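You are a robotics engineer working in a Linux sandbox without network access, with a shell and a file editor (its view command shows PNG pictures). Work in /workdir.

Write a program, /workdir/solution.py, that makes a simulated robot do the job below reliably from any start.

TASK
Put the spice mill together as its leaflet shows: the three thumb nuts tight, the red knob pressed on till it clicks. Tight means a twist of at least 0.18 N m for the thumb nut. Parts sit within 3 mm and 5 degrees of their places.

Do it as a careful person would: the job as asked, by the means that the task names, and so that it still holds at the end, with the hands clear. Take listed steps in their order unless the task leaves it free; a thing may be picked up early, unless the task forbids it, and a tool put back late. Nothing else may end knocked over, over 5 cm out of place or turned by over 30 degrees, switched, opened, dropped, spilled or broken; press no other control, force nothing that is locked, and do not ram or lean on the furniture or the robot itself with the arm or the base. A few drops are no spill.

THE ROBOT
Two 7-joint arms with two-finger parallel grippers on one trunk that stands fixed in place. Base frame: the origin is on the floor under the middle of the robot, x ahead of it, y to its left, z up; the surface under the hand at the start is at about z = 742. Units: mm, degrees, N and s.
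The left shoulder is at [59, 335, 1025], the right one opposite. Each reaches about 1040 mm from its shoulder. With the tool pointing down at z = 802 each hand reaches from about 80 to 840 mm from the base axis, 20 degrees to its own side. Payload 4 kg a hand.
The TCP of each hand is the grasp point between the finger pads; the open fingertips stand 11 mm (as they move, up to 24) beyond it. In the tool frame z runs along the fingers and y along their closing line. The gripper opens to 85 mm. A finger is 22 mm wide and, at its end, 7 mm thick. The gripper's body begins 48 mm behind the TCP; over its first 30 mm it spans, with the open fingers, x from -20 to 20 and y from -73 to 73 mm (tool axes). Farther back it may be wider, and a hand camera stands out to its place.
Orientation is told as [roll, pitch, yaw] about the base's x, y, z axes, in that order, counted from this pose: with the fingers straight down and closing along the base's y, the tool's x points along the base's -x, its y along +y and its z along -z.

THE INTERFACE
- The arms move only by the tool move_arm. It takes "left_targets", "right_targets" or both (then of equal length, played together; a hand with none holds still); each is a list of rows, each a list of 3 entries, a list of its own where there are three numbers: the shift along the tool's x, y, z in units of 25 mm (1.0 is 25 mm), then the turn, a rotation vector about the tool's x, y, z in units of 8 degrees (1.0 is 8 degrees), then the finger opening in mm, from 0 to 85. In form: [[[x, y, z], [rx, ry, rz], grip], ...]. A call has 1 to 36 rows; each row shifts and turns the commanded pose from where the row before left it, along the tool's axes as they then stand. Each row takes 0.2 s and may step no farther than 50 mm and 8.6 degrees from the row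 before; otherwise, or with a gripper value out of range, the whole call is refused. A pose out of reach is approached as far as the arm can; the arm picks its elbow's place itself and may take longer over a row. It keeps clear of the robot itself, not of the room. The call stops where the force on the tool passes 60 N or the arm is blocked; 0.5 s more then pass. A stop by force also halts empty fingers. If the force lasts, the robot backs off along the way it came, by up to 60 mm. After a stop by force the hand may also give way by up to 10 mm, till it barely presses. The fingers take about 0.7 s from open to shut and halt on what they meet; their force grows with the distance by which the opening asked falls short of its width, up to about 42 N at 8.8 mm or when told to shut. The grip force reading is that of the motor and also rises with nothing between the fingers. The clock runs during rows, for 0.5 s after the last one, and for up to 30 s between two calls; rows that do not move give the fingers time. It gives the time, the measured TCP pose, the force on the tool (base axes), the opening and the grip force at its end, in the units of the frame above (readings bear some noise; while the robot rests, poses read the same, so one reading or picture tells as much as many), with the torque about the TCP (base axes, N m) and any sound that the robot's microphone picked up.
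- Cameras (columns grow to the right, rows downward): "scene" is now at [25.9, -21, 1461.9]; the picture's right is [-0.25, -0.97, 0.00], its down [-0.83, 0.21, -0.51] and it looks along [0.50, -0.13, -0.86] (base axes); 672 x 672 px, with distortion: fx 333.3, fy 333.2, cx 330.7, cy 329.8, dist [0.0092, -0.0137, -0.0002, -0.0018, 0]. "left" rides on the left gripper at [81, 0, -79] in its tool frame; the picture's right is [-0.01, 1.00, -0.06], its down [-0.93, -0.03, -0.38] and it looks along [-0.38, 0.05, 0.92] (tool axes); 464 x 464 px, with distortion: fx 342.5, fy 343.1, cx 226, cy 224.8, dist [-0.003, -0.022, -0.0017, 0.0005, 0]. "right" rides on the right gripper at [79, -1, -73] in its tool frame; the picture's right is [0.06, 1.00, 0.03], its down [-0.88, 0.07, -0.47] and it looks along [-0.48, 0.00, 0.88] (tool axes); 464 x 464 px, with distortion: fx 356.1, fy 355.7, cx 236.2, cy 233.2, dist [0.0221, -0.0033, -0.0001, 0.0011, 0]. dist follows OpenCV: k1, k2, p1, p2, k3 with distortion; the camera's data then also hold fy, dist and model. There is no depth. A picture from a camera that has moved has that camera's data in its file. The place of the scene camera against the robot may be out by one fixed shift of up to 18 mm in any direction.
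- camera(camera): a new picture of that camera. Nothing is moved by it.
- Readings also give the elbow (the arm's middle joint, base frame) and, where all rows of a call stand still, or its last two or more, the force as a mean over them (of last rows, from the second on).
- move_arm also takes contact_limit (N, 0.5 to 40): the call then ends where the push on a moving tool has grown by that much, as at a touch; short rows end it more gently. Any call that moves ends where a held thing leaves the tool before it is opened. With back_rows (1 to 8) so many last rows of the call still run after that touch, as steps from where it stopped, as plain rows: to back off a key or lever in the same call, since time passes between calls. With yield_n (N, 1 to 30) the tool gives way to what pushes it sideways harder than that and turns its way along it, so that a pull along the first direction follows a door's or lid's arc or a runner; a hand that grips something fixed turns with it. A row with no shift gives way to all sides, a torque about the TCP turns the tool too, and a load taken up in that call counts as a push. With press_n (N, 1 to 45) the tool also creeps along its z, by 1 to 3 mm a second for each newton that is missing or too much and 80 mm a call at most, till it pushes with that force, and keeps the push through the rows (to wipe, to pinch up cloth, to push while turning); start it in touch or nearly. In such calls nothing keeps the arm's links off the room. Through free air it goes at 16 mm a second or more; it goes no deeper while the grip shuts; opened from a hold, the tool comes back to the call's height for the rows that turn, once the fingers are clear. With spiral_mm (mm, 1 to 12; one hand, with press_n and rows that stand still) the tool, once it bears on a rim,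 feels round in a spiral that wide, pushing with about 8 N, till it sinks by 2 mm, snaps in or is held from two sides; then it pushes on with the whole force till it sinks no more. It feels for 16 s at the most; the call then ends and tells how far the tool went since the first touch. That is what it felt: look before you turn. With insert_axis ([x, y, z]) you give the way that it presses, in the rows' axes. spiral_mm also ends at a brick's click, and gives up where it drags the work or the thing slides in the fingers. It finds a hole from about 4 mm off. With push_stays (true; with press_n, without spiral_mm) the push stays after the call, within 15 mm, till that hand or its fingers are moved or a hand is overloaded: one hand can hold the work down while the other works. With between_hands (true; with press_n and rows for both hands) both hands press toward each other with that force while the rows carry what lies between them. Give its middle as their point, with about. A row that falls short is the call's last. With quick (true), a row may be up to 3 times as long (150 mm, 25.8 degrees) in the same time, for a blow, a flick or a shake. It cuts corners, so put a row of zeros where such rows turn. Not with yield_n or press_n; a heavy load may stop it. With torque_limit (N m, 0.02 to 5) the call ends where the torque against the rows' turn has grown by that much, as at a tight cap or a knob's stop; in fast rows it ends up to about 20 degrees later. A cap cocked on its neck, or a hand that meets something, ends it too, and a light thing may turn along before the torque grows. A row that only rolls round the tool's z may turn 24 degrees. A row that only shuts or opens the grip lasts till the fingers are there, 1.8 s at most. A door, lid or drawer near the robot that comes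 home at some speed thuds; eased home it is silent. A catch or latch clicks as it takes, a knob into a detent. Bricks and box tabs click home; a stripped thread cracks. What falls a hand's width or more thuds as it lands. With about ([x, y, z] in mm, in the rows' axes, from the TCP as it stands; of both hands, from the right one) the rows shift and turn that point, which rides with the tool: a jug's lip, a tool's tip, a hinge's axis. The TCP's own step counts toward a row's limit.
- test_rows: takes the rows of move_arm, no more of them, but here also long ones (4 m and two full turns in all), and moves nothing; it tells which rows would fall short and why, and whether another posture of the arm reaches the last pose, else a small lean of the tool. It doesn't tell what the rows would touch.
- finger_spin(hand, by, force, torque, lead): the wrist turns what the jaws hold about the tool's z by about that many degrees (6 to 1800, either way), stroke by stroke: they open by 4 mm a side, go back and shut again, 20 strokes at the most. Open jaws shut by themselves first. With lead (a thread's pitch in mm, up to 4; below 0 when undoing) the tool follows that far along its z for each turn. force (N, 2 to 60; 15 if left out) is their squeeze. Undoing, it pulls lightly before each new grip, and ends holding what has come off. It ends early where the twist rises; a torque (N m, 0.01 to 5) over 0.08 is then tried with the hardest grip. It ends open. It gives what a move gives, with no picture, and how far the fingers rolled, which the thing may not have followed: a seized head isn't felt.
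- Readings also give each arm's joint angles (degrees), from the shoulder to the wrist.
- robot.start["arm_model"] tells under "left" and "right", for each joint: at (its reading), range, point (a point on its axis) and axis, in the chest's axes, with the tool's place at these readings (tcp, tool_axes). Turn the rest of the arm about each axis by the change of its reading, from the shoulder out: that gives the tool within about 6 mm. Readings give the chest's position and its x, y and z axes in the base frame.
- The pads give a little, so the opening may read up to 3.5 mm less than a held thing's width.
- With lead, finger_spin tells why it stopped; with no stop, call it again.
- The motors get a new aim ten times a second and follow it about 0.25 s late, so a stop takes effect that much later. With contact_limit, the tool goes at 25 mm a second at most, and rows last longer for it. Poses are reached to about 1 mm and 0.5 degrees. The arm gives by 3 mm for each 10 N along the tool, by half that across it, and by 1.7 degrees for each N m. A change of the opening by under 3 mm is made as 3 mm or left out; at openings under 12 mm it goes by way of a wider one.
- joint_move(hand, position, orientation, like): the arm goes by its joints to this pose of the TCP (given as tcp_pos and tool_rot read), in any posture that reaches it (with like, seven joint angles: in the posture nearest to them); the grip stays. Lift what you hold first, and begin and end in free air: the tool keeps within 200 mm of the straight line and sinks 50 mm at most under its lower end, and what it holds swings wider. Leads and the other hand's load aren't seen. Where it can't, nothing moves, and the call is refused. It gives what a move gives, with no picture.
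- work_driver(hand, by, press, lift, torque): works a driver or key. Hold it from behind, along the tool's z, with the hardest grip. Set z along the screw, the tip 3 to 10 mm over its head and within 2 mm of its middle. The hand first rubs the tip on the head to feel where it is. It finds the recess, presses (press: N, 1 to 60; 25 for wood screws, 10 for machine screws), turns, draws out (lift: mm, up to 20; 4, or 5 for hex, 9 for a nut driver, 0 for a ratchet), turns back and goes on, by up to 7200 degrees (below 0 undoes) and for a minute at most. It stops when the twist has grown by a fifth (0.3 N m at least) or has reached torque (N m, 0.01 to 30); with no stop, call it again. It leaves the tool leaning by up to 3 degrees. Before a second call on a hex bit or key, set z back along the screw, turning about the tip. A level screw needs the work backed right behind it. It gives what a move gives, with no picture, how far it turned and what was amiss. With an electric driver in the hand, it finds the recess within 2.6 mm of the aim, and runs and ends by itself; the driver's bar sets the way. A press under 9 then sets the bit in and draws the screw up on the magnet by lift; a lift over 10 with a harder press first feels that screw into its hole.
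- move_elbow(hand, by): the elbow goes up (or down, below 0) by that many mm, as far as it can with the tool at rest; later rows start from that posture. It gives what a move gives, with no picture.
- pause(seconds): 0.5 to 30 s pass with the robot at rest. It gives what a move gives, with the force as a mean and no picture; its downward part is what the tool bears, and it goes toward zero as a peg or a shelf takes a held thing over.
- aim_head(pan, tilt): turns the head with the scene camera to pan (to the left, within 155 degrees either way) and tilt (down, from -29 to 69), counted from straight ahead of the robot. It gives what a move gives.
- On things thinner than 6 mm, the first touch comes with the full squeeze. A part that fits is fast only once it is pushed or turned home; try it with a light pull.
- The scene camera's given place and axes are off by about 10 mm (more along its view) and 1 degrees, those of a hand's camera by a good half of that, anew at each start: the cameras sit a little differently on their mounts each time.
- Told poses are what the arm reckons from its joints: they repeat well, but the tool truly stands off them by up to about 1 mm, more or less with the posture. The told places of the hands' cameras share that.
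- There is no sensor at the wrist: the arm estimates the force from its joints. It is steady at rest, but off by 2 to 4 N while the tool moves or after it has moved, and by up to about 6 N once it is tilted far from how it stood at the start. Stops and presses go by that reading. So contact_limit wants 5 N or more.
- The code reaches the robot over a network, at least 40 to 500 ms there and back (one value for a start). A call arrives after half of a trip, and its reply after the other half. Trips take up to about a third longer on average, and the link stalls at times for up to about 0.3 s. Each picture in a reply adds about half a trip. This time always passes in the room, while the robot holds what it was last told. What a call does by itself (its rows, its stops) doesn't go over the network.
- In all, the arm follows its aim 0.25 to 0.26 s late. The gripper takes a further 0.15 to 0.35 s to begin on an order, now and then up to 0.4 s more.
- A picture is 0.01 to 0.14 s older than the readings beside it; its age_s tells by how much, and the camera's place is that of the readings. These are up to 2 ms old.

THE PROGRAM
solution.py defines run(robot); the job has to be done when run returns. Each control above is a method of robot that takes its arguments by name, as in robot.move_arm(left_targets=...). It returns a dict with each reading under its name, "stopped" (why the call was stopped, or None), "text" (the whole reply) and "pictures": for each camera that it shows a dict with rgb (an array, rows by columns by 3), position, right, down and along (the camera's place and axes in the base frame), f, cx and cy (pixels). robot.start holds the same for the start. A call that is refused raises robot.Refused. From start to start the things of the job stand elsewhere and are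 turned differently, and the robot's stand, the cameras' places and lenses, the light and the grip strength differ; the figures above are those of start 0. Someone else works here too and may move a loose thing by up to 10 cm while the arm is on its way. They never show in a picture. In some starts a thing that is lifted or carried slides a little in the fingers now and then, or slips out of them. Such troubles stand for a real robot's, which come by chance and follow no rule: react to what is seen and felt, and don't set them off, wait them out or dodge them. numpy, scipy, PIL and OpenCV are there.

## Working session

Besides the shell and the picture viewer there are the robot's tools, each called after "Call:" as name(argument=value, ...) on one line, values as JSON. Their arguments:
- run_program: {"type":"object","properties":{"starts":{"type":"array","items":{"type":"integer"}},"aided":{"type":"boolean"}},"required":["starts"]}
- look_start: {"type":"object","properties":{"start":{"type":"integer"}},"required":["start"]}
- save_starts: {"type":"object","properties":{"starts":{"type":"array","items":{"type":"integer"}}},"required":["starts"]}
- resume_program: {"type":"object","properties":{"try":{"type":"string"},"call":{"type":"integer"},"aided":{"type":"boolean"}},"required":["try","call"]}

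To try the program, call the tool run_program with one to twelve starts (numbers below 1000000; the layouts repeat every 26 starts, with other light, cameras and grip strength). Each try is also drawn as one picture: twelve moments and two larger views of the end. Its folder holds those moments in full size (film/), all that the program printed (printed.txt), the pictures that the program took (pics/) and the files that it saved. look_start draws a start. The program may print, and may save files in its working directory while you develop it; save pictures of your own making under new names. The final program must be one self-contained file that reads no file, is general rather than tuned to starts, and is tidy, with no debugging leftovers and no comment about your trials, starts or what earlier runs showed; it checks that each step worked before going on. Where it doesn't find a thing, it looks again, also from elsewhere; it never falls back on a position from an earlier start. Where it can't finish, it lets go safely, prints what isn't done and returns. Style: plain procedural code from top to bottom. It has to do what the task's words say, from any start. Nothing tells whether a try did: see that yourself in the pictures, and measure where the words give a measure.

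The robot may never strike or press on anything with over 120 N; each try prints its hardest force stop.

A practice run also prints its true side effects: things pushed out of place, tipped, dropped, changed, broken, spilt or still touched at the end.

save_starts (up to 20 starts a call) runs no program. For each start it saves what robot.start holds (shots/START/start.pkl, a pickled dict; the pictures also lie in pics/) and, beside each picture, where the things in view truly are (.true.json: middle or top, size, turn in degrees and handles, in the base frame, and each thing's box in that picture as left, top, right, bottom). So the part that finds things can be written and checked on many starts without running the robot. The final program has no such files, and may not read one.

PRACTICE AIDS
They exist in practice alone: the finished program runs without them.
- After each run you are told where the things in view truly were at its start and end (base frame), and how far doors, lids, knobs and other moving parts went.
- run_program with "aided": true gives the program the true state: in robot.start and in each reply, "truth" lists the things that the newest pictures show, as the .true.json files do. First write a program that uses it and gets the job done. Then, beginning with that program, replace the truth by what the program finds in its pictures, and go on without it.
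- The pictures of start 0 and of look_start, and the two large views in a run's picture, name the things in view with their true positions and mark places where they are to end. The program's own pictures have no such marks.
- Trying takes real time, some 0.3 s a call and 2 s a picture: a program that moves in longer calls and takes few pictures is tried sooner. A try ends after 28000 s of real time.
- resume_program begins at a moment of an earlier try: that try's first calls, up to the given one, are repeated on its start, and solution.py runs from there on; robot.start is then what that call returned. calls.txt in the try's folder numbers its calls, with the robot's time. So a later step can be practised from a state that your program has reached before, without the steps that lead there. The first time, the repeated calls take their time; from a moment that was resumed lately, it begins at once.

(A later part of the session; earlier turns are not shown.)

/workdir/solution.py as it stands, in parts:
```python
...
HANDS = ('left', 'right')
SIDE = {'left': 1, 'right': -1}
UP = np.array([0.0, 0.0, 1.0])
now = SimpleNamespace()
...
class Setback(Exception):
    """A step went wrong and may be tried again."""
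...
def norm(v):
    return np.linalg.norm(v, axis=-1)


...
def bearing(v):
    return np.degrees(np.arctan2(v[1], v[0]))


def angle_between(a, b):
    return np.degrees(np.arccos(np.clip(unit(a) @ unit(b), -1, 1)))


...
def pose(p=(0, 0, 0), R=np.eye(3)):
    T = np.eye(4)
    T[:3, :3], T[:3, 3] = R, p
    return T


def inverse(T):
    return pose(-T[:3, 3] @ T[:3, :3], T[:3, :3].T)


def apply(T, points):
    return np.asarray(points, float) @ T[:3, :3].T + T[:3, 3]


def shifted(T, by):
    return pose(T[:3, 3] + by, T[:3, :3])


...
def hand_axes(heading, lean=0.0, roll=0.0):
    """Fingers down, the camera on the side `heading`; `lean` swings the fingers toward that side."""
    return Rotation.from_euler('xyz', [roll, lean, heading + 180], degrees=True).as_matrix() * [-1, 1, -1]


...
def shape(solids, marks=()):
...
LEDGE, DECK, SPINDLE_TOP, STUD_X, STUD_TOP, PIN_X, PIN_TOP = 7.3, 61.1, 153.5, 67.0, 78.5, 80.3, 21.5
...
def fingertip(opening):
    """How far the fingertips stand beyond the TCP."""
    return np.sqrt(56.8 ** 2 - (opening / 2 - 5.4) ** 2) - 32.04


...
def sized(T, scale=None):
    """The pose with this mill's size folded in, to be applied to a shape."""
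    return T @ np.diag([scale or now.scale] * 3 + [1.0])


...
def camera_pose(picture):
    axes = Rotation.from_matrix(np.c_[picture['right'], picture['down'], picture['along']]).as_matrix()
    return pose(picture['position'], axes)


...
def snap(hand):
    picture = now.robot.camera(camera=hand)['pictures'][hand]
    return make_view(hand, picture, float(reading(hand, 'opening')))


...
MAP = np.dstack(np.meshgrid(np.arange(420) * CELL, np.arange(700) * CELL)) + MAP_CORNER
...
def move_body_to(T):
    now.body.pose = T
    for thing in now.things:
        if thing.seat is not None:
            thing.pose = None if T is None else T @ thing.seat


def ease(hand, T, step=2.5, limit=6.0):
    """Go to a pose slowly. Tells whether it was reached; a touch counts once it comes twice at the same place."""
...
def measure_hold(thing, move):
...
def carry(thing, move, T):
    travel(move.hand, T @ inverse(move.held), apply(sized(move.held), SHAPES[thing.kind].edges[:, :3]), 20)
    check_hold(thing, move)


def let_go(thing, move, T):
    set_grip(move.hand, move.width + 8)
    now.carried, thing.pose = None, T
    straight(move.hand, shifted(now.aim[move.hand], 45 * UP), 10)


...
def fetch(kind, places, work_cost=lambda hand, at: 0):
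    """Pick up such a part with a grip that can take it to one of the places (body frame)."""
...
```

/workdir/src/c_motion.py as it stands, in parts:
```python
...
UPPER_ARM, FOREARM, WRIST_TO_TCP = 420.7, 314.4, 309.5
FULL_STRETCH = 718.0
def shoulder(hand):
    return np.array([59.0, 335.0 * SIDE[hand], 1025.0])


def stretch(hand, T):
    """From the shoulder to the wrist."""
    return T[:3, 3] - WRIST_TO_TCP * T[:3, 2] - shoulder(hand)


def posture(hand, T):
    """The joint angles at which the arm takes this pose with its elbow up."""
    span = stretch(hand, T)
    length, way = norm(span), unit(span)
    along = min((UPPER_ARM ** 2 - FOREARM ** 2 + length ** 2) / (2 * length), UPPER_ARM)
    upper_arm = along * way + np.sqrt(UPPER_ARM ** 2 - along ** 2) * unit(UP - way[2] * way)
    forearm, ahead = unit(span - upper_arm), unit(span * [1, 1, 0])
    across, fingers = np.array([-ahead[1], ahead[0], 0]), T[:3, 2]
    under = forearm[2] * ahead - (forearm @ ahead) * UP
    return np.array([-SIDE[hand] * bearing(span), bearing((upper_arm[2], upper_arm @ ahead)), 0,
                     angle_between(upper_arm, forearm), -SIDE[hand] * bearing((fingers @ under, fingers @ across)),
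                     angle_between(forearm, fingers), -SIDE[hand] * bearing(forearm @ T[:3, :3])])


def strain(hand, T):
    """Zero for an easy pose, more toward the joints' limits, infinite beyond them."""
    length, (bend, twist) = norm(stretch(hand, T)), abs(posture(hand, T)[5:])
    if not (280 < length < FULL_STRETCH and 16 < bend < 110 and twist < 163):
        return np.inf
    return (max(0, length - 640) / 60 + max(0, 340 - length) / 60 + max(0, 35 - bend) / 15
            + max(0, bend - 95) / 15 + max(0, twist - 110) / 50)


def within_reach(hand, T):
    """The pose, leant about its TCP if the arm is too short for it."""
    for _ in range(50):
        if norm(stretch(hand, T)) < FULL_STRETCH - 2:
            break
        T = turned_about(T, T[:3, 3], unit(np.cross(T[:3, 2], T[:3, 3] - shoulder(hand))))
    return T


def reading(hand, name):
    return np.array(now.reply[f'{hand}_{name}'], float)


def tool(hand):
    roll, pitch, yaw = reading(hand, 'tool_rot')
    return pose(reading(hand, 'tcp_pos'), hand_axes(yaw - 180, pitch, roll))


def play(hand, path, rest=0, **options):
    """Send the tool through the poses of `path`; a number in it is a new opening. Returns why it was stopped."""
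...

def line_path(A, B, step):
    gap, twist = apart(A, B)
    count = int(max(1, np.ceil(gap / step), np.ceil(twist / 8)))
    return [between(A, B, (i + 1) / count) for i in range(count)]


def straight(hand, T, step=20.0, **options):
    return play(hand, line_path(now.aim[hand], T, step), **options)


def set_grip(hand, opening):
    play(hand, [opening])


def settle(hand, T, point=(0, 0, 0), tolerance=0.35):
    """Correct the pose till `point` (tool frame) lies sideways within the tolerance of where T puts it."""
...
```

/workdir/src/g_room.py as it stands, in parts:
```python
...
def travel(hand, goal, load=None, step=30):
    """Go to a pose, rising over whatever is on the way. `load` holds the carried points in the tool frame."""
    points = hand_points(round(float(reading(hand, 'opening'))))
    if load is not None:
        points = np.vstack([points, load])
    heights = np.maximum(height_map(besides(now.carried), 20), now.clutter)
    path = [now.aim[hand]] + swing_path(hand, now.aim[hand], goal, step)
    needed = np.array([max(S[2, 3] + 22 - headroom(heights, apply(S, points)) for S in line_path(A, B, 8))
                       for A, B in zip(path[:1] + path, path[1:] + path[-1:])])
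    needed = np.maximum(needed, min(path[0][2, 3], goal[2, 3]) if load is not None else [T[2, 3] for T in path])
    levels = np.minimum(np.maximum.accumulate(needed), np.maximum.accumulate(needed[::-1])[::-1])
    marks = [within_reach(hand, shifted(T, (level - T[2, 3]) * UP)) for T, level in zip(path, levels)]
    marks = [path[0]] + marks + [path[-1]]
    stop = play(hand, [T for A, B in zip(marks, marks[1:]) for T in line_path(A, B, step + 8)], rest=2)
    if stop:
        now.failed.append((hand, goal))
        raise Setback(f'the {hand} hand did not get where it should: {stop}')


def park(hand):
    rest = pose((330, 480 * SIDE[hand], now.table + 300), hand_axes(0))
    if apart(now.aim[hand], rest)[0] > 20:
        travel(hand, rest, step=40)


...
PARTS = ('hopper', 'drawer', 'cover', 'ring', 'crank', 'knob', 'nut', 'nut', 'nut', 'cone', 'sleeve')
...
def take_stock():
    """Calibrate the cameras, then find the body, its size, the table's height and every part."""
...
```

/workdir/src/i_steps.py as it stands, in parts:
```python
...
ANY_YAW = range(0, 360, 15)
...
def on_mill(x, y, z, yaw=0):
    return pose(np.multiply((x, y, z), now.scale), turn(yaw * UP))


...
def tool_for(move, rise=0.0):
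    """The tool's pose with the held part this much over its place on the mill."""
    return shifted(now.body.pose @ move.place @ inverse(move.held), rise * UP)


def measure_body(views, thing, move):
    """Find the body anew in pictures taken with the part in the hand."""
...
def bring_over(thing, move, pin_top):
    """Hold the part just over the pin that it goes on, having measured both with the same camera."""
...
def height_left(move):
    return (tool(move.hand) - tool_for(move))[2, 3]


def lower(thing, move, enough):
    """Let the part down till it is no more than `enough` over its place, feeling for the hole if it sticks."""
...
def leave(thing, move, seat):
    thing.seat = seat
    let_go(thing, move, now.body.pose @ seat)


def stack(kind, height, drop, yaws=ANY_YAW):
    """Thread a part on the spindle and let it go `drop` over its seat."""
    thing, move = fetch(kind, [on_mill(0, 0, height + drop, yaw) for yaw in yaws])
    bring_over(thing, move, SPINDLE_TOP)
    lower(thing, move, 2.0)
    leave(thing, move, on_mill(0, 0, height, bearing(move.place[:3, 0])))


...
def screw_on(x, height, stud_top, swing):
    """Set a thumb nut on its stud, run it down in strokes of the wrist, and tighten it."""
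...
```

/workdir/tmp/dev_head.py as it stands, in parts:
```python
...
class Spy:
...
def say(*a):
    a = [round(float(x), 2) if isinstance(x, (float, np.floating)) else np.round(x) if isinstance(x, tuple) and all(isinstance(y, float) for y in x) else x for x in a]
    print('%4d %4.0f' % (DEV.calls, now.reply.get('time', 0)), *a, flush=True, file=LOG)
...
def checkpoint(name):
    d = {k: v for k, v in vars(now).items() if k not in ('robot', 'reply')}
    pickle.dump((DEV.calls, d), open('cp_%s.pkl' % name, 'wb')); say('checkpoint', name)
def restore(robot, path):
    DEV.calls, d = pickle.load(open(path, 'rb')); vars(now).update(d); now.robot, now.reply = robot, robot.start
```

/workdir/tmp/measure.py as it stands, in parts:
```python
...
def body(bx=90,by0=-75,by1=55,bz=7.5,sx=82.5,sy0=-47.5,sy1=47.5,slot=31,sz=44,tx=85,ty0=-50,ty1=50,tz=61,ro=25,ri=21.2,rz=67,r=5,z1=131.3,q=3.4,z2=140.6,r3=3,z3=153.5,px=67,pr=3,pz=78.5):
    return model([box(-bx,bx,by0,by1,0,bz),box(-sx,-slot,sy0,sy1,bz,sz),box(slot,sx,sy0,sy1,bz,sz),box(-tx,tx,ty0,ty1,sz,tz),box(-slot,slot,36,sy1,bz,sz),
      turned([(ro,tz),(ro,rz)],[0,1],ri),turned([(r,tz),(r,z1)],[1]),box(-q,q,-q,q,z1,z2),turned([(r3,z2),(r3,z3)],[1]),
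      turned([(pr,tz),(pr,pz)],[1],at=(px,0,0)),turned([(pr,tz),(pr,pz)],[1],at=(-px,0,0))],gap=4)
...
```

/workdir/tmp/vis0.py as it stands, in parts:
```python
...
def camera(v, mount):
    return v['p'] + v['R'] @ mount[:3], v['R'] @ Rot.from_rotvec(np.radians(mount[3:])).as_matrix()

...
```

```bash
cd /workdir && python3 - <<'EOF'
p='src/c_motion.py'; s=open(p).read()
s=s.replace("angle_between(upper_arm, forearm), -SIDE[hand] * bearing((fingers @ under","angle_between(upper_arm, forearm), SIDE[hand] * bearing((fingers @ under")
old=s[s.index("    length, (bend, twist) ="):s.index("def within_reach")]
new='''    length, (_, upper_arm, _, _, _, bend, twist) = norm(stretch(hand, T)), posture(hand, T)
    if not (280 < length < FULL_STRETCH and 16 < bend < 110 and abs(twist) < 163):
        return np.inf
    return (max(0, length - 640) / 60 + max(0, 340 - length) / 60 + max(0, 12 - upper_arm) / 6
            + max(0, 35 - bend) / 15 + max(0, bend - 95) / 15 + max(0, abs(twist) - 110) / 50)


'''
s=s.replace(old,new)
s=s.replace('''def line_path(A, B, step):''','''def raise_elbow(hand):
    """The elbow drifts aside as the hand moves, which would in time run a joint into its stop."""
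    best = posture(hand, tool(hand))
    if abs(reading(hand, 'joint angles') - best)[2] > 25:
        sag = shoulder(hand)[2] + UPPER_ARM * np.cos(np.radians(best[1])) - reading(hand, 'elbow')[2]
        now.reply = now.robot.move_elbow(hand=hand, by=float(np.clip(sag + 10, 10, 200)))


def line_path(A, B, step):''')
open(p,'w').write(s)

p='src/g_room.py'; s=open(p).read()
s=s.replace("pose((330, 480 * SIDE[hand], now.table + 300)","pose((480, 520 * SIDE[hand], now.table + 280)")
s=s.replace("""        raise Setback(f'the {hand} hand did not get where it should: {stop}')
""","""        raise Setback(f'the {hand} hand did not get where it should: {stop}')
    raise_elbow(hand)
""")
open(p,'w').write(s)

p='src/i_steps.py'; s=open(p).read()
s=s.replace('''def stack(kind, height''','''def push_pose(heading, y, z=25):
    """The shut fingertips at this place before the drawer's pull."""
    R = hand_axes(bearing(now.body.pose[:3, 1]) + heading)
    return pose(apply(sized(now.body.pose), (0, y, z)) - 11 * now.body.pose[:3, 1] + (fingertip(0) - 3) * UP, R)


def insert_drawer():
    """Slide the drawer in as far as the fingers allow, then push it home by its pull."""
    def work_cost(hand, at):
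        return strain(hand, shifted(at, -55 * now.body.pose[:3, 1]))

    thing, move = fetch('drawer', [on_mill(0, -45, LEDGE + 1.6)], work_cost)
    hand, views = move.hand, []
    for y, z in ((-30, 185), (-105, 75)):
        carry(thing, move, now.body.pose @ on_mill(0, y, z))
        views.append(snap(hand))
    measure_hold(thing, move)
    measure_body(views, thing, move)
    before = shifted(tool_for(move), -51 * now.scale * now.body.pose[:3, 1])
    straight(hand, shifted(before, 12 * UP), 10)
    settle(hand, before)
    if not ease(hand, tool_for(move)):
        raise Setback('the drawer does not go in')
    let_go(thing, move, now.body.pose @ move.place)
    heading = 180 * (tool(hand)[:3, 0] @ now.body.pose[:3, 1] < 0)
    straight(hand, push_pose(heading, -112, 70))
    set_grip(hand, 0)
    straight(hand, push_pose(heading, -112), 8, rest=2)
    ease(hand, push_pose(heading, -57), 2)
    say('pushed', apply(inverse(now.body.pose), tool(hand)[:3, 3]) / now.scale)
    straight(hand, push_pose(heading, -75))
    straight(hand, push_pose(heading, -75, 120))
    set_grip(hand, 85)
    thing.seat = on_mill(0, -4.7, LEDGE)
    move_body_to(now.body.pose)


def stack(kind, height''')
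s+='''

def press_knob():
    thing, move = fetch('knob', [on_mill(PIN_X, 0, 138.8, yaw) for yaw in ANY_YAW])
    now.dev = thing, move
    checkpoint('knobheld')
    bring_over(thing, move, 131.5 + PIN_TOP)
    lower(thing, move, 9.0)
    say('knob left', height_left(move))
    checkpoint('knobon')
'''
open(p,'w').write(s)

open('src/j_run.py','w').write('''

# ---------------------------------------------------------------- the whole job

def begin(robot):
    now.robot, now.reply, now.carried, now.failed = robot, robot.start, None, []
    now.aim = {hand: tool(hand) for hand in HANDS}
    now.grip = {hand: 85.0 for hand in HANDS}
    now.told_mount = {hand: inverse(tool(hand)) @ camera_pose(robot.start['pictures'][hand]) for hand in HANDS}
    now.mount = dict(now.told_mount)
    now.wood = {hand: [] for hand in HANDS}
    now.scale, now.table = 1.0, 742.0
    now.clutter = np.zeros(MAP.shape[:2], np.float32)
    now.things = [SimpleNamespace(kind=kind, pose=None, seat=None, last_seen=None) for kind in ('body',) + PARTS]
    now.body = now.things[0]
''')
EOF
cat > tmp/exp3.py <<'EOF'

def run(robot):
    begin(Spy(robot))
    try:
        take_stock(); checkpoint('stock')
        insert_drawer(); checkpoint('drawer')
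        stack('ring', 61.5, 4); checkpoint('ring')
        stack('cone', 62, 4); checkpoint('cone')
        stack('sleeve', 92, 2); checkpoint('sleeve')
        stack('hopper', 61.8, 1, (0, 180)); checkpoint('hopper')
        screw_on(-STUD_X, 66.5, STUD_TOP, 35)
        screw_on(STUD_X, 66.5, STUD_TOP, 35)
        checkpoint('nuts')
        stack('cover', 111.5, 1)
        checkpoint('cover')
        stack('crank', 131.5, 0.5, [0])
        checkpoint('crank')
        screw_on(0, 141, SPINDLE_TOP, 58)
        checkpoint('top')
        press_knob()
    except Exception:
        say(traceback.format_exc())
EOF
cat > tmp/mk.sh <<'EOF'
#!/bin/sh
cd /workdir && cat src/*.py tmp/dev_head.py tmp/$1.py > solution.py && python3 -m py_compile solution.py && echo ok
EOF
cat > tmp/last.sh <<'EOF'
#!/bin/sh
cd /workdir; n=$(ls runs | tail -1 | cut -c1-3); for d in runs/${n}_*; do echo "== $d"; cut -c1-${W:-260} $d/log.txt | grep -v "${V:-@@@}" | tail -${1:-100}; done
EOF
chmod +x tmp/*.sh; tmp/mk.sh exp3
```

```text
ok
```

Call:
run_program(starts=[4])

```text
start 4: the program ran to its end; ended at 1197 s after 482 calls; force stops 0; side effects: mill knob is still touched; picture: runs/021_start4/film.png
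truly, at the start (base frame, mm): spice mill body middle [477.0, -76.0, 820.0], turned -176.0 degrees; mill drawer middle [439.0, 53.0, 763.0], turned 101.0 degrees; grinding ring middle [535.0, -357.0, 755.0], turned 141.0 degrees; grinding cone middle [717.0, 125.0, 761.0], turned 7.0 degrees; brass hopper middle [622.0, -362.0, 773.0], turned 60.0 degrees; spindle sleeve middle [656.0, -219.0, 766.0], turned 116.0 degrees; hopper cover middle [572.0, 164.0, 756.0], turned 155.0 degrees; crank middle [448.0, -292.0, 757.0], turned -155.0 degrees; thumb nut middle [729.0, -128.0, 754.0], turned -94.0 degrees; thumb nut middle [505.0, -194.0, 754.0], turned -49.0 degrees; thumb nut middle [599.0, -149.0, 754.0], turned -128.0 degrees; crank knob middle [475.0, 151.0, 758.0], turned -69.0 degrees; red napkin middle [648.0, 316.0, 772.0], its own corners [[695.0, 409.0, 748.0], [625.0, 346.0, 747.0], [635.0, 203.0, 747.0], [702.0, 357.0, 747.0]], 17% lying open
truly, at the end (base frame, mm): spice mill body middle [475.0, -77.0, 820.0], turned -177.0 degrees; mill drawer middle [474.0, -74.0, 771.0], turned -177.0 degrees; brass hopper middle [475.0, -87.0, 831.0], turned -177.0 degrees; hopper cover middle [476.0, -87.0, 861.0], turned 14.0 degrees; crank middle [439.0, -87.0, 882.0], turned -179.0 degrees; thumb nut middle [412.0, -90.0, 817.0], turned -69.0 degrees; thumb nut middle [539.0, -82.0, 817.0], turned -152.0 degrees; crank knob middle [401.0, -88.0, 897.0], turned 35.0 degrees; charcoal basket middle [388.0, -818.0, 772.0], turned -62.0 degrees; pepper skewer middle [620.0, -816.0, 761.0], turned -99.0 degrees
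```

```bash
cd /workdir && tmp/last.sh
```

```text
== runs/021_start4
 258  548    > finger_spin {'hand': 'right', 'by': 70, 'lead': 1.0, 'torque': 0.3} fingers rolled: 70.0 | strokes: 2 [1.8, -0.4, 2.0]
 260  558    > finger_spin {'hand': 'right', 'by': 70, 'lead': 1.0, 'torque': 0.3} fingers rolled: 12.0 | strokes: 2 | stopped: the twist at the wrist rose to the torque asked for [2.1, -0.1, 1.9]
 260  571 {'stopped': 'the twist at the wrist rose to the torque asked for', 'time': 570.9, 'fingers rolled': 12.0, 'strokes': 2, 'pictures': {}}
 262  572   fit 37 nut_gap nut 0.42 [-0.01 -0.01 -0.13] [-0. -0.  0.]
 262  572 end gap 0.07
 262  572 checkpoint tight-67
 266  578   fit 38 take nut 0.58 [ 0.1   0.29 -0.06] [ 0. -0.  0.]
 269  582   fit 39 take nut 0.58 [-0.06  0.02 -0.21] [ 0. -0.  0.]
 275  590   fit 40 measure_hold nut 0.33 [-0.04 -0.02 -0.  ] [ 0. -0. -0.]
 280  598   fit 41 measure_hold nut 0.31 [ 0.04  0.03 -0.  ] [-0.  0.  0.]
 281  598   fit 42 measure_body body 0.42 [ 0.12 -0.13  0.05] [-0.  -0.   0.2]
 286  602    > move_arm {'contact_limit': 6.0} stopped in row 8 (right hand): the force on the tool changed by as much as was asked; the commanded pose now lies on the row's line, as far along as the tool got [1.4, -0.1, 2.5]
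 287  604    > move_arm {'contact_limit': 6.0} stopped in row 5 (right hand): the force on the tool changed by as much as was asked; the commanded pose now lies on the row's line, as far along as the tool got [1.1, -0.1, 2.8]
 287  606 contact 6.16
 290  609   fit 43 nut_gap nut 0.41 [-0.01  0.08 -0.17] [-0. -0.  0.]
 290  609 gap 5.43
 294  634   fit 44 nut_gap nut 0.44 [-0.01  0.03 -0.21] [-0. -0.  0.]
 294  634 gap 4.79
 298  658   fit 45 nut_gap nut 0.38 [-0.01  0.04 -0.16] [-0. -0.  0.]
 298  658 gap 3.34
 302  683   fit 46 nut_gap nut 0.36 [-0.01  0.05 -0.05] [-0. -0.  0.]
 302  683 gap 2.55
 306  708   fit 47 nut_gap nut 0.48 [-0.01  0.1  -0.06] [-0. -0.  0.]
 306  708 gap 1.34
 309  718   fit 48 nut_gap nut 0.47 [ 0.    0.04 -0.16] [ 0. -0. -0.]
 309  718 gap 0.94
 312  720    > finger_spin {'hand': 'right', 'by': 70, 'lead': 1.0, 'torque': 0.3} fingers rolled: 70.0 | strokes: 2 [0.2, 0.7, 1.5]
 314  730    > finger_spin {'hand': 'right', 'by': 70, 'lead': 1.0, 'torque': 0.3} fingers rolled: 70.0 | strokes: 2 [1.0, -0.7, 0.0]
 316  740    > finger_spin {'hand': 'right', 'by': 70, 'lead': 1.0, 'torque': 0.3} fingers rolled: 70.0 | strokes: 2 [0.5, -1.4, 0.5]
 318  750    > finger_spin {'hand': 'right', 'by': 70, 'lead': 1.0, 'torque': 0.3} fingers rolled: 70.0 | strokes: 2 [2.1, -0.2, 0.8]
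 320  760    > finger_spin {'hand': 'right', 'by': 70, 'lead': 1.0, 'torque': 0.3} fingers rolled: 70.0 | strokes: 2 [1.4, -0.2, 1.4]
 322  769    > finger_spin {'hand': 'right', 'by': 70, 'lead': 1.0, 'torque': 0.3} fingers rolled: 70.0 | strokes: 2 [0.2, -0.1, 1.5]
 324  780    > finger_spin {'hand': 'right', 'by': 70, 'lead': 1.0, 'torque': 0.3} fingers rolled: 70.0 | strokes: 3 [0.9, -0.2, 1.2]
 326  799    > finger_spin {'hand': 'right', 'by': 70, 'lead': 1.0, 'torque': 0.3} fingers rolled: 1.0 | strokes: 2 | stopped: the twist at the wrist rose to the torque asked for [0.0, -2.3, 1.4]
 326  812 {'stopped': 'the twist at the wrist rose to the torque asked for', 'time': 811.6, 'fingers rolled': 1.0, 'strokes': 2, 'pictures': {}}
 328  814   fit 49 nut_gap nut 0.41 [-0.01  0.04 -0.15] [ 0. -0.  0.]
 328  814 end gap 0.35
 328  814 checkpoint tight67
 330  817 checkpoint nuts
 333  826    > move_elbow {'hand': 'left', 'by': 22.581452163150743}  [0.5, 0.1, -1.5]
 334  827   fit 50 take cover 0.78 [ 0.43  0.13 -0.07] [-0.  0.  0.]
 337  830   fit 51 take cover 0.77 [ 0.02  0.12 -0.27] [-0.  0. -0.]
 344  840   fit 52 measure_hold cover 0.66 [ 0.23 -0.21  0.02] [-0.02  0.03  0.  ]
 346  846    > move_elbow {'hand': 'left', 'by': 23.219787996686136}  [-0.3, 0.0, -0.7]
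 350  850   fit 53 measure_hold cover 0.50 [-0.02 -0.02  0.03] [ 0.02 -0.01  0.  ]
 351  850   fit 54 measure_body body 0.70 [ 0.11 -0.47 -0.17] [ 0.    0.   -0.23]
 353  852    > move_arm {'contact_limit': 6.0} stopped in row 13 (left hand): the force on the tool changed by as much as was asked; the commanded pose now lies on the row's line, as far along as the tool got [0.4, -0.4, -0.6]
 354  856    > move_arm {'contact_limit': 6.0} stopped in row 15 (left hand): the force on the tool changed by as much as was asked; the commanded pose now lies on the row's line, as far along as the tool got [0.4, -0.3, -0.6]
 356  862    > move_arm {'press_n': 8, 'spiral_mm': 3, 'insert_axis': [-0.17160595956374286, -0.0042289631059167785, 0.9851565918742332]} the left tool went since the first touch: [-1.5, 1.5, -4.4] | stopped in row 3 (left hand): it sank and bears again, or is
 359  878 checkpoint cover
 362  887   fit 55 take crank 0.64 [-0.03 -0.43 -0.04] [-0.    0.    0.28]
 365  890   fit 56 take crank 0.66 [-0.14 -0.09 -0.44] [ 0.   -0.   -0.02]
 372  899   fit 57 measure_hold crank 0.61 [0.16 0.07 0.01] [ 0.   -0.01 -0.31]
 377  908   fit 58 measure_hold crank 0.57 [0.2  0.01 0.01] [-0.    0.01  0.2 ]
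 378  908   fit 59 measure_body body 0.69 [-1.81  0.74  0.16] [-0.    0.   -0.01]
 386  921 checkpoint crank
 388  925   fit 60 take nut 0.59 [ 0.05  0.17 -0.05] [-0. -0.  0.]
 391  928   fit 61 take nut 0.60 [ 0.03  0.08 -0.34] [-0. -0.  0.]
 395  935   fit 62 measure_hold nut 0.38 [ 0.03 -0.11 -0.  ] [-0. -0.  0.]
 400  944   fit 63 measure_hold nut 0.29 [-0.01 -0.11 -0.  ] [-0. -0. -0.]
 401  944   fit 64 measure_body body 0.70 [0.07 0.06 0.16] [-0.    0.   -0.02]
 408  950    > move_arm {'contact_limit': 6.0} stopped in row 12 (right hand): the force on the tool changed by as much as was asked; the commanded pose now lies on the row's line, as far along as the tool got [0.3, -1.0, 3.2]
 409  953    > move_arm {'contact_limit': 6.0} stopped in row 5 (right hand): the force on the tool changed by as much as was asked; the commanded pose now lies on the row's line, as far along as the tool got [0.8, -1.4, 2.8]
 409  955 contact 6.18
 412  959   fit 65 nut_gap nut 0.46 [-0.    0.07 -0.09] [-0. -0.  0.]
 412  959 gap 6.41
 417  990   fit 66 nut_gap nut 0.37 [0.01 0.09 0.05] [-0. -0.  0.]
 417  990 gap 4.75
 422 1023   fit 67 nut_gap nut 0.34 [0.   0.07 0.02] [-0. -0.  0.]
 422 1023 gap 2.92
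 427 1058   fit 68 nut_gap nut 0.39 [0.01 0.1  0.02] [-0. -0.  0.]
 427 1058 gap 1.42
 430 1065   fit 69 nut_gap nut 0.42 [-0.    0.07 -0.13] [-0. -0.  0.]
 430 1065 gap 0.97
 433 1068    > finger_spin {'hand': 'right', 'by': 116, 'lead': 1.0, 'torque': 0.3} fingers rolled: 116.0 | strokes: 2 [1.0, -3.0, 1.2]
 435 1080    > finger_spin {'hand': 'right', 'by': 116, 'lead': 1.0, 'torque': 0.3} fingers rolled: 116.0 | strokes: 2 [0.5, -2.2, 1.8]
 437 1093    > finger_spin {'hand': 'right', 'by': 116, 'lead': 1.0, 'torque': 0.3} fingers rolled: 116.0 | strokes: 2 [0.8, -1.9, 2.2]
 439 1107    > finger_spin {'hand': 'right', 'by': 116, 'lead': 1.0, 'torque': 0.3} fingers rolled: 22.0 | strokes: 2 | stopped: the twist at the wrist rose to the torque asked for [1.0, -2.6, 2.1]
 439 1120 {'stopped': 'the twist at the wrist rose to the torque asked for', 'time': 1119.9, 'fingers rolled': 22.0, 'strokes': 2, 'pictures': {}}
 441 1122   fit 70 nut_gap nut 0.35 [-0.    0.06  0.01] [-0. -0.  0.]
 441 1122 end gap 1.11
 441 1122 checkpoint tight0
 443 1125 checkpoint top
 446 1134   fit 71 take knob 0.52 [-0.14  0.44 -0.01] [-0.   -0.   -0.06]
 449 1138   fit 72 take knob 0.52 [ 0.01 -0.02 -0.01] [-0.   -0.   -0.02]
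 455 1146   fit 73 measure_hold knob 0.00 [0. 0. 0.] [0. 0. 0.]
 457 1154    > move_elbow {'hand': 'left', 'by': 29.446085746666768}  [-0.7, -0.4, -1.7]
 458 1155   fit 74 measure_hold knob 0.00 [0. 0. 0.] [0. 0. 0.]
 463 1165   fit 75 take knob 0.49 [-0.19  0.12 -0.  ] [-0.  0.  0.]
 466 1169   fit 76 take knob 0.58 [ 0.14  0.08 -0.12] [ 0. -0.  0.]
 471 1176   fit 77 measure_hold knob 0.63 [0.54 0.52 0.  ] [ 0.01 -0.    0.  ]
 471 1176 checkpoint knobheld
 476 1184   fit 78 measure_hold knob 0.43 [ 0.03 -0.13  0.  ] [-0. -0.  0.]
 477 1184   fit 79 measure_body body 0.69 [ 0.49 -0.23 -0.67] [ 0.    0.   -0.01]
 479 1186    > move_arm {'contact_limit': 6.0} stopped in row 6 (left hand): the force on the tool changed by as much as was asked; the commanded pose now lies on the row's line, as far along as the tool got [-0.2, 0.2, 1.2]
 480 1188    > move_arm {'contact_limit': 6.0} stopped in row 5 (left hand): the force on the tool changed by as much as was asked; the commanded pose now lies on the row's line, as far along as the tool got [-0.2, 0.2, 0.6]
 481 1189    > move_arm {'press_n': 8, 'spiral_mm': 3, 'insert_axis': [0.012217000835247177, -0.0017451981114497373, 0.9999238466874085]} the left tool went since the first touch: [1.8, 3.8, -11.6] | stopped in row 3 (left hand): it sank and bears again, or is
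 482 1195    > move_arm {'contact_limit': 6.0} stopped in row 4 (left hand): the force on the tool changed by as much as was asked; the commanded pose now lies on the row's line, as far along as the tool got [0.7, -0.3, 0.4]
 482 1197 knob left 3.69
 482 1197 checkpoint knobon
```

View /workdir/runs/021_start4/film.png

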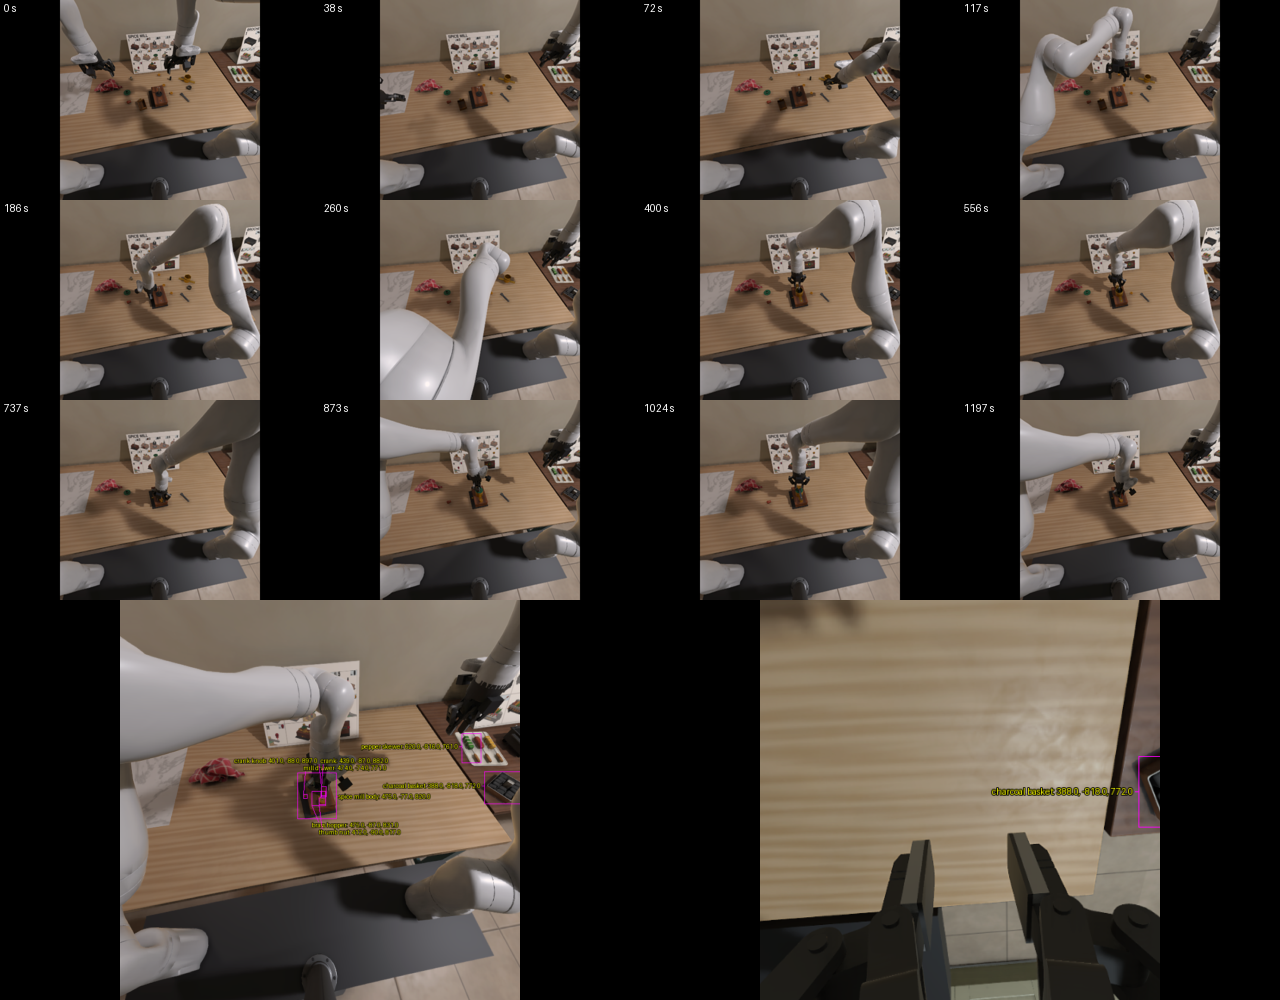

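```bash
cd /workdir && grep -v "finger_spin\|nut_gap" runs/021_start4/log.txt | head -70 | cut -c1-170; grep -n "spiral" runs/021_start4/log.txt | cut -c100-600; sed -n '/^35[0-9] /p;/^4[78][0-9] /p' runs/021_start4/joints.txt | cut -c1-200
```

```text
  46   72    > move_elbow {'hand': 'right', 'by': 10.343270204673445}  [-1.2, -1.0, 0.8]
  49   84    > move_elbow {'hand': 'right', 'by': 22.497656299159644}  [-0.1, -0.9, -0.1]
  52   89    > move_elbow {'hand': 'right', 'by': 10.875041218137312}  [0.2, -1.5, 2.6]
  57   98    > move_elbow {'hand': 'right', 'by': 20.831038975819865}  [0.4, 0.2, 0.1]
  67  121    > move_elbow {'hand': 'left', 'by': 18.235027745619846}  [0.9, 0.3, 0.7]
  68  122 checkpoint stock
  70  136    > move_elbow {'hand': 'left', 'by': 13.393468337970262}  [0.6, -0.8, 0.1]
  72  143   fit 1 take drawer 0.61 [ 0.08  0.14 -0.05] [ 0.   -0.    0.27]
  75  146   fit 2 take drawer 0.60 [-0.17  0.21 -0.05] [ 0.   -0.   -0.11]
  80  153   fit 3 measure_hold drawer 0.55 [-0.22  0.02 -0.01] [-0.01 -0.    0.19]
  85  162   fit 4 measure_hold drawer 0.56 [-0.   -0.01  0.07] [-0.07  0.02 -0.12]
  85  162   fit 5 measure_body body 0.67 [-0.32 -0.32  0.22] [0.   0.   0.02]
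  96  179    > move_arm {'contact_limit': 6.0} stopped in row 27 (right hand): the force on the tool changed by as much as was asked; the commanded pose now lies on the r
  97  188 pushed [  0.2  -73.37  47.25]
 100  192 checkpoint drawer
 102  197    > move_elbow {'hand': 'right', 'by': 32.39479510738579}  [0.8, -1.1, 2.1]
 103  198   fit 6 take ring 0.65 [-0.16  0.1  -0.05] [-0.  0.  0.]
 106  202   fit 7 take ring 0.58 [ 0.12  0.05 -0.23] [-0.  0.  0.]
 110  208   fit 8 measure_hold ring 0.56 [ 0.11  0.32 -0.01] [-0.02  0.01  0.  ]
 112  215    > move_elbow {'hand': 'right', 'by': 79.47537764299886}  [0.4, -1.9, 3.2]
 116  221   fit 9 measure_hold ring 0.53 [-0.06  0.06 -0.03] [ 0.01  0.   -0.  ]
 117  221   fit 10 measure_body body 0.53 [ 0.79 -0.62 -0.51] [-0.   -0.   -0.04]
 122  234 checkpoint ring
 125  244   fit 11 take cone 0.61 [0.27 0.13 0.01] [ 0. -0. -0.]
 128  247   fit 12 take cone 0.65 [0.06 0.06 0.04] [ 0.  0. -0.]
 132  253   fit 13 measure_hold cone 0.56 [-0.45  0.46 -0.  ] [0.02 0.01 0.  ]
 134  260    > move_elbow {'hand': 'left', 'by': 56.67558123945378}  [0.2, -0.5, -2.0]
 138  265   fit 14 measure_hold cone 0.54 [ 0.04 -0.01 -0.  ] [0.   0.01 0.  ]
 139  265   fit 15 measure_body body 0.62 [-0.13  0.75 -0.23] [-0.   -0.   -0.02]
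 144  278 checkpoint cone
 146  283    > move_elbow {'hand': 'left', 'by': 15.635880026844461}  [-0.2, 0.1, -0.6]
 148  289   fit 16 take sleeve 0.71 [-0.08  0.25  0.  ] [-0. -0.  0.]
 151  292   fit 17 take sleeve 0.68 [ 0.13 -0.01 -0.08] [ 0. -0.  0.]
 156  299   fit 18 measure_hold sleeve 0.50 [ 0.12  0.34 -0.  ] [-0.  0.  0.]
 158  305    > move_elbow {'hand': 'right', 'by': 52.0075504145409}  [1.4, -1.5, 2.7]
 162  310   fit 19 measure_hold sleeve 0.40 [-0.05 -0.   -0.  ] [ 0.   -0.01 -0.  ]
 163  310   fit 20 measure_body body 0.60 [-0.3  -0.48  0.07] [-0.   -0.    0.17]
 173  325 checkpoint sleeve
 175  329    > move_elbow {'hand': 'right', 'by': 21.361756836095765}  [0.3, -0.8, 3.3]
 176  331   fit 21 take hopper 0.77 [0.27 0.08 0.1 ] [-0.    0.   -0.26]
 179  334   fit 22 take hopper 0.74 [-0.    0.03 -0.22] [ 0.    0.   -0.01]
 187  343   fit 23 measure_hold hopper 0.64 [-0.16  0.15  0.02] [ 0.02  0.02 -0.14]
 189  349    > move_elbow {'hand': 'right', 'by': 59.603819715899135}  [0.8, 0.5, -1.7]
 193  355   fit 24 measure_hold hopper 0.61 [ 0.01 -0.04  0.03] [ 0.02 -0.03  0.04]
 194  355   fit 25 measure_body body 0.56 [-0.29 -0.05  0.02] [-0.    0.    0.02]
 203  372 checkpoint hopper
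 205  376   fit 26 take nut 0.61 [-0.12 -0.21 -0.06] [-0. -0.  0.]
 208  380   fit 27 take nut 0.62 [-0.18  0.08 -0.37] [-0. -0.  0.]
 214  388   fit 28 measure_hold nut 0.38 [-0.04 -0.14 -0.  ] [-0. -0. -0.]
 219  394   fit 29 measure_hold nut 0.35 [ 0.02 -0.17 -0.  ] [-0. -0. -0.]
 220  394   fit 30 measure_body body 0.54 [-0.09  0.57  0.04] [-0.   -0.   -0.26]
 227  401    > move_arm {'contact_limit': 6.0} stopped in row 8 (right hand): the force on the tool changed by as much as was asked; the commanded pose now lies on the ro
 228  403    > move_arm {'contact_limit': 6.0} stopped in row 5 (right hand): the force on the tool changed by as much as was asked; the commanded pose now lies on the ro
 228  405 contact 6.34
 231  408 gap 6.11
 235  432 gap 4.95
 239  457 gap 3.97
 243  483 gap 2.87
 247  508 gap 1.68
 251  525 gap 0.62
 260  571 {'stopped': 'the twist at the wrist rose to the torque asked for', 'time': 570.9, 'fingers rolled': 12.0, 'strokes': 2, 'pictures': {}}
 262  572 end gap 0.07
 262  572 checkpoint tight-67
 266  578   fit 38 take nut 0.58 [ 0.1   0.29 -0.06] [ 0. -0.  0.]
 269  582   fit 39 take nut 0.58 [-0.06  0.02 -0.21] [ 0. -0.  0.]
 275  590   fit 40 measure_hold nut 0.33 [-0.04 -0.02 -0.  ] [ 0. -0. -0.]
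 280  598   fit 41 measure_hold nut 0.31 [ 0.04  0.03 -0.  ] [-0.  0.  0.]
 281  598   fit 42 measure_body body 0.42 [ 0.12 -0.13  0.05] [-0.  -0.   0.2]
 286  602    > move_arm {'contact_limit': 6.0} stopped in row 8 (right hand): the force on the tool changed by as much as was asked; the commanded pose now lies on the ro
 287  604    > move_arm {'contact_limit': 6.0} stopped in row 5 (right hand): the force on the tool changed by as much as was asked; the commanded pose now lies on the ro
.0042289631059167785, 0.9851565918742332]} the left tool went since the first touch: [-1.5, 1.5, -4.4] | stopped in row 3 (left hand): it sank and bears again, or is held from two sides; the commanded pose is now the measured one [-0.5, -0.9, -0.4]
.0017451981114497373, 0.9999238466874085]} the left tool went since the first touch: [1.8, 3.8, -11.6] | stopped in row 3 (left hand): it sank and bears again, or is held from two sides; the commanded pose is now the measured one [1.2, 0.5, 1.2]
352 move_arm l [478 -84 929] [ 0 10 63] [ 29  44 -21  68   5  68  71] off [-11   1 -21   0  15  -1 -10] 615 open 26.4 F [-0.8, -0.6, 0.6]
353 move_arm l [478 -84 905] [ 0 10 63] [ 29  45 -21  70   5  65  71] off [-11   1 -21   0  16  -1 -10] 608 open 26.4 F [0.4, -0.4, -0.6]
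354 move_arm l [479 -84 897] [ 0 10 63] [ 29  45 -21  70   6  64  71] off [-11   1 -21   0  16  -1 -11] 605 open 26.4 F [0.4, -0.3, -0.6]
355 move_arm l [479 -84 890] [ 0 10 63] [ 29  46 -21  71   6  63  71] off [-11   1 -21   1  17  -1 -11] 605 open 26.4 F [-1.5, 1.1, 4.1]
356 move_arm l [477 -82 886] [ 0 10 63] [ 29  46 -21  72   6  62  71] off [-11   2 -21   0  17  -1 -11] 599 open 26.0 F [-0.5, -0.9, -0.4]
357 move_arm l [478 -82 889] [ 0 10 63] [ 28  46 -21  71   6  62  71] off [-11   2 -21   0  17  -1 -11] 601 open 26.0 F [0.3, -1.1, -2.2]
358 move_arm l [478 -83 888] [ 0 10 63] [ 29  46 -21  71   6  62  71] off [-11   1 -21   1  17  -1 -11] 602 open 34.8 F [-0.5, -0.6, -2.0]
359 move_arm l [478 -83 933] [ 0 10 63] [ 29  43 -22  67   5  69  71] off [-11   1 -22   1  16  -1 -10] 616 open 35.2 F [0.9, -0.2, -2.3]
470 move_arm l [481 137 815] [ 0  0 66] [ 31  37  10 101  -8  42  97] off [ 6  0 10  1 -9  0  8] 477 open 24.4 F [0.0, -0.6, -2.5]
472 move_arm l [419 -77 975] [ 0  0 33] [50 34  3 72 -1 74 99] off [ 1 -1  3  1 -2  0  2] 603 open 24.4 F [0.4, -1.9, -1.0]
474 move_arm l [398 -91 969] [ 0  0 33] [53 35  2 72 -1 73 96] off [ 1 -1  2  1 -2  0  1] 600 open 24.4 F [1.8, -0.2, -0.7]
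475 move_arm l [399 -91 937] [ 0  0 33] [52 36  2 76 -1 68 96] off [ 1 -1  2  1 -1 -1  1] 588 open 24.4 F [0.1, -0.9, 0.8]
478 move_arm l [400 -91 932] [ 0  0 33] [52 37  2 76 -1 67 96] off [ 1 -1  2  1 -1 -1  1] 587 open 24.4 F [0.2, -0.2, 0.4]
479 move_arm l [400 -91 930] [ 0  0 33] [52 37  2 76 -1 67 96] off [ 1 -1  2  1 -1  0  1] 586 open 24.4 F [-0.2, 0.2, 1.2]
480 move_arm l [399 -92 930] [ 0 -1 33] [52 37  2 76  0 67 96] off [ 1 -1  2  1 -1  0  1] 586 open 24.4 F [-0.2, 0.2, 0.6]
481 move_arm l [401 -88 919] [ 0 -1 33] [52 37  2 77  0 66 96] off [ 1 -1  2  1 -1 -1  1] 581 open 24.4 F [1.2, 0.5, 1.2]
482 move_arm l [401 -88 919] [ 0  0 33] [52 37  1 77  0 66 96] off [ 0 -1  1  1 -1  0  1] 581 open 24.4 F [0.7, -0.3, 0.4]
```

```bash
cd /workdir && cat > tmp/exp4.py <<'EOF'

def run(robot):
    restore(Spy(robot), '/workdir/runs/021_start4/cp_knobon.pkl')
    thing, move = now.dev
    h = move.hand
    for f in (8, 14, 20, 26, 32, 38, 45):
        play(h, [], rest=6, press_n=f)
        say(f, height_left(move), reading(h, 'force'), reading(h, 'opening'), {k: v for k, v in now.reply.items() if not k.startswith(('left', 'right', 'text', 'truth', 'chest', 'head'))})
        snap(h)
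    straight(h, tool_for(move, 0.5), 1, rest=2)
    say('rel', height_left(move), reading(h, 'force'))
    leave(thing, move, move.place)
    straight(h, shifted(now.aim[h], 40 * UP)); set_grip(h, 85)
    snap(h)
    r = now.robot.camera(camera=h)
    for t in r.get('truth', []): say(t)
    park(h)
    r = now.robot.camera(camera='scene')
    for t in r.get('truth', []): say(t)
EOF
tmp/mk.sh exp4
```

```text
ok
```

Call:
resume_program(try="021_start4", call=482, aided=true)

```text
start 4: the program ran to its end; ended at 1231 s after 24 calls; force stops 0; side effects: none; picture: runs/022_start4/film.png
truly, at the start (base frame, mm): spice mill body middle [477.0, -76.0, 820.0], turned -176.0 degrees; mill drawer middle [439.0, 53.0, 763.0], turned 101.0 degrees; grinding ring middle [535.0, -357.0, 755.0], turned 141.0 degrees; grinding cone middle [717.0, 125.0, 761.0], turned 7.0 degrees; brass hopper middle [622.0, -362.0, 773.0], turned 60.0 degrees; spindle sleeve middle [656.0, -219.0, 766.0], turned 116.0 degrees; hopper cover middle [572.0, 164.0, 756.0], turned 155.0 degrees; crank middle [448.0, -292.0, 757.0], turned -155.0 degrees; thumb nut middle [729.0, -128.0, 754.0], turned -94.0 degrees; thumb nut middle [505.0, -194.0, 754.0], turned -49.0 degrees; thumb nut middle [599.0, -149.0, 754.0], turned -128.0 degrees; crank knob middle [475.0, 151.0, 758.0], turned -69.0 degrees; red napkin middle [648.0, 316.0, 772.0], its own corners [[695.0, 409.0, 748.0], [625.0, 346.0, 747.0], [635.0, 203.0, 747.0], [702.0, 357.0, 747.0]], 17% lying open
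truly, at the end (base frame, mm): spice mill body middle [475.0, -77.0, 820.0], turned -177.0 degrees; mill drawer middle [474.0, -74.0, 771.0], turned -177.0 degrees; brass hopper middle [475.0, -87.0, 831.0], turned -177.0 degrees; hopper cover middle [476.0, -87.0, 861.0], turned 14.0 degrees; crank middle [439.0, -89.0, 882.0], turned -176.0 degrees; thumb nut middle [476.0, -86.0, 887.0], turned -140.0 degrees; thumb nut middle [413.0, -90.0, 817.0], turned -69.0 degrees; thumb nut middle [539.0, -82.0, 817.0], turned -152.0 degrees; crank knob middle [401.0, -92.0, 895.0], turned 37.0 degrees; red napkin middle [648.0, 316.0, 772.0], its own corners [[695.0, 409.0, 748.0], [625.0, 346.0, 747.0], [635.0, 203.0, 747.0], [702.0, 357.0, 747.0]], 17% lying open; charcoal basket middle [388.0, -818.0, 772.0], turned -62.0 degrees; pepper skewer middle [620.0, -816.0, 761.0], turned -99.0 degrees
```

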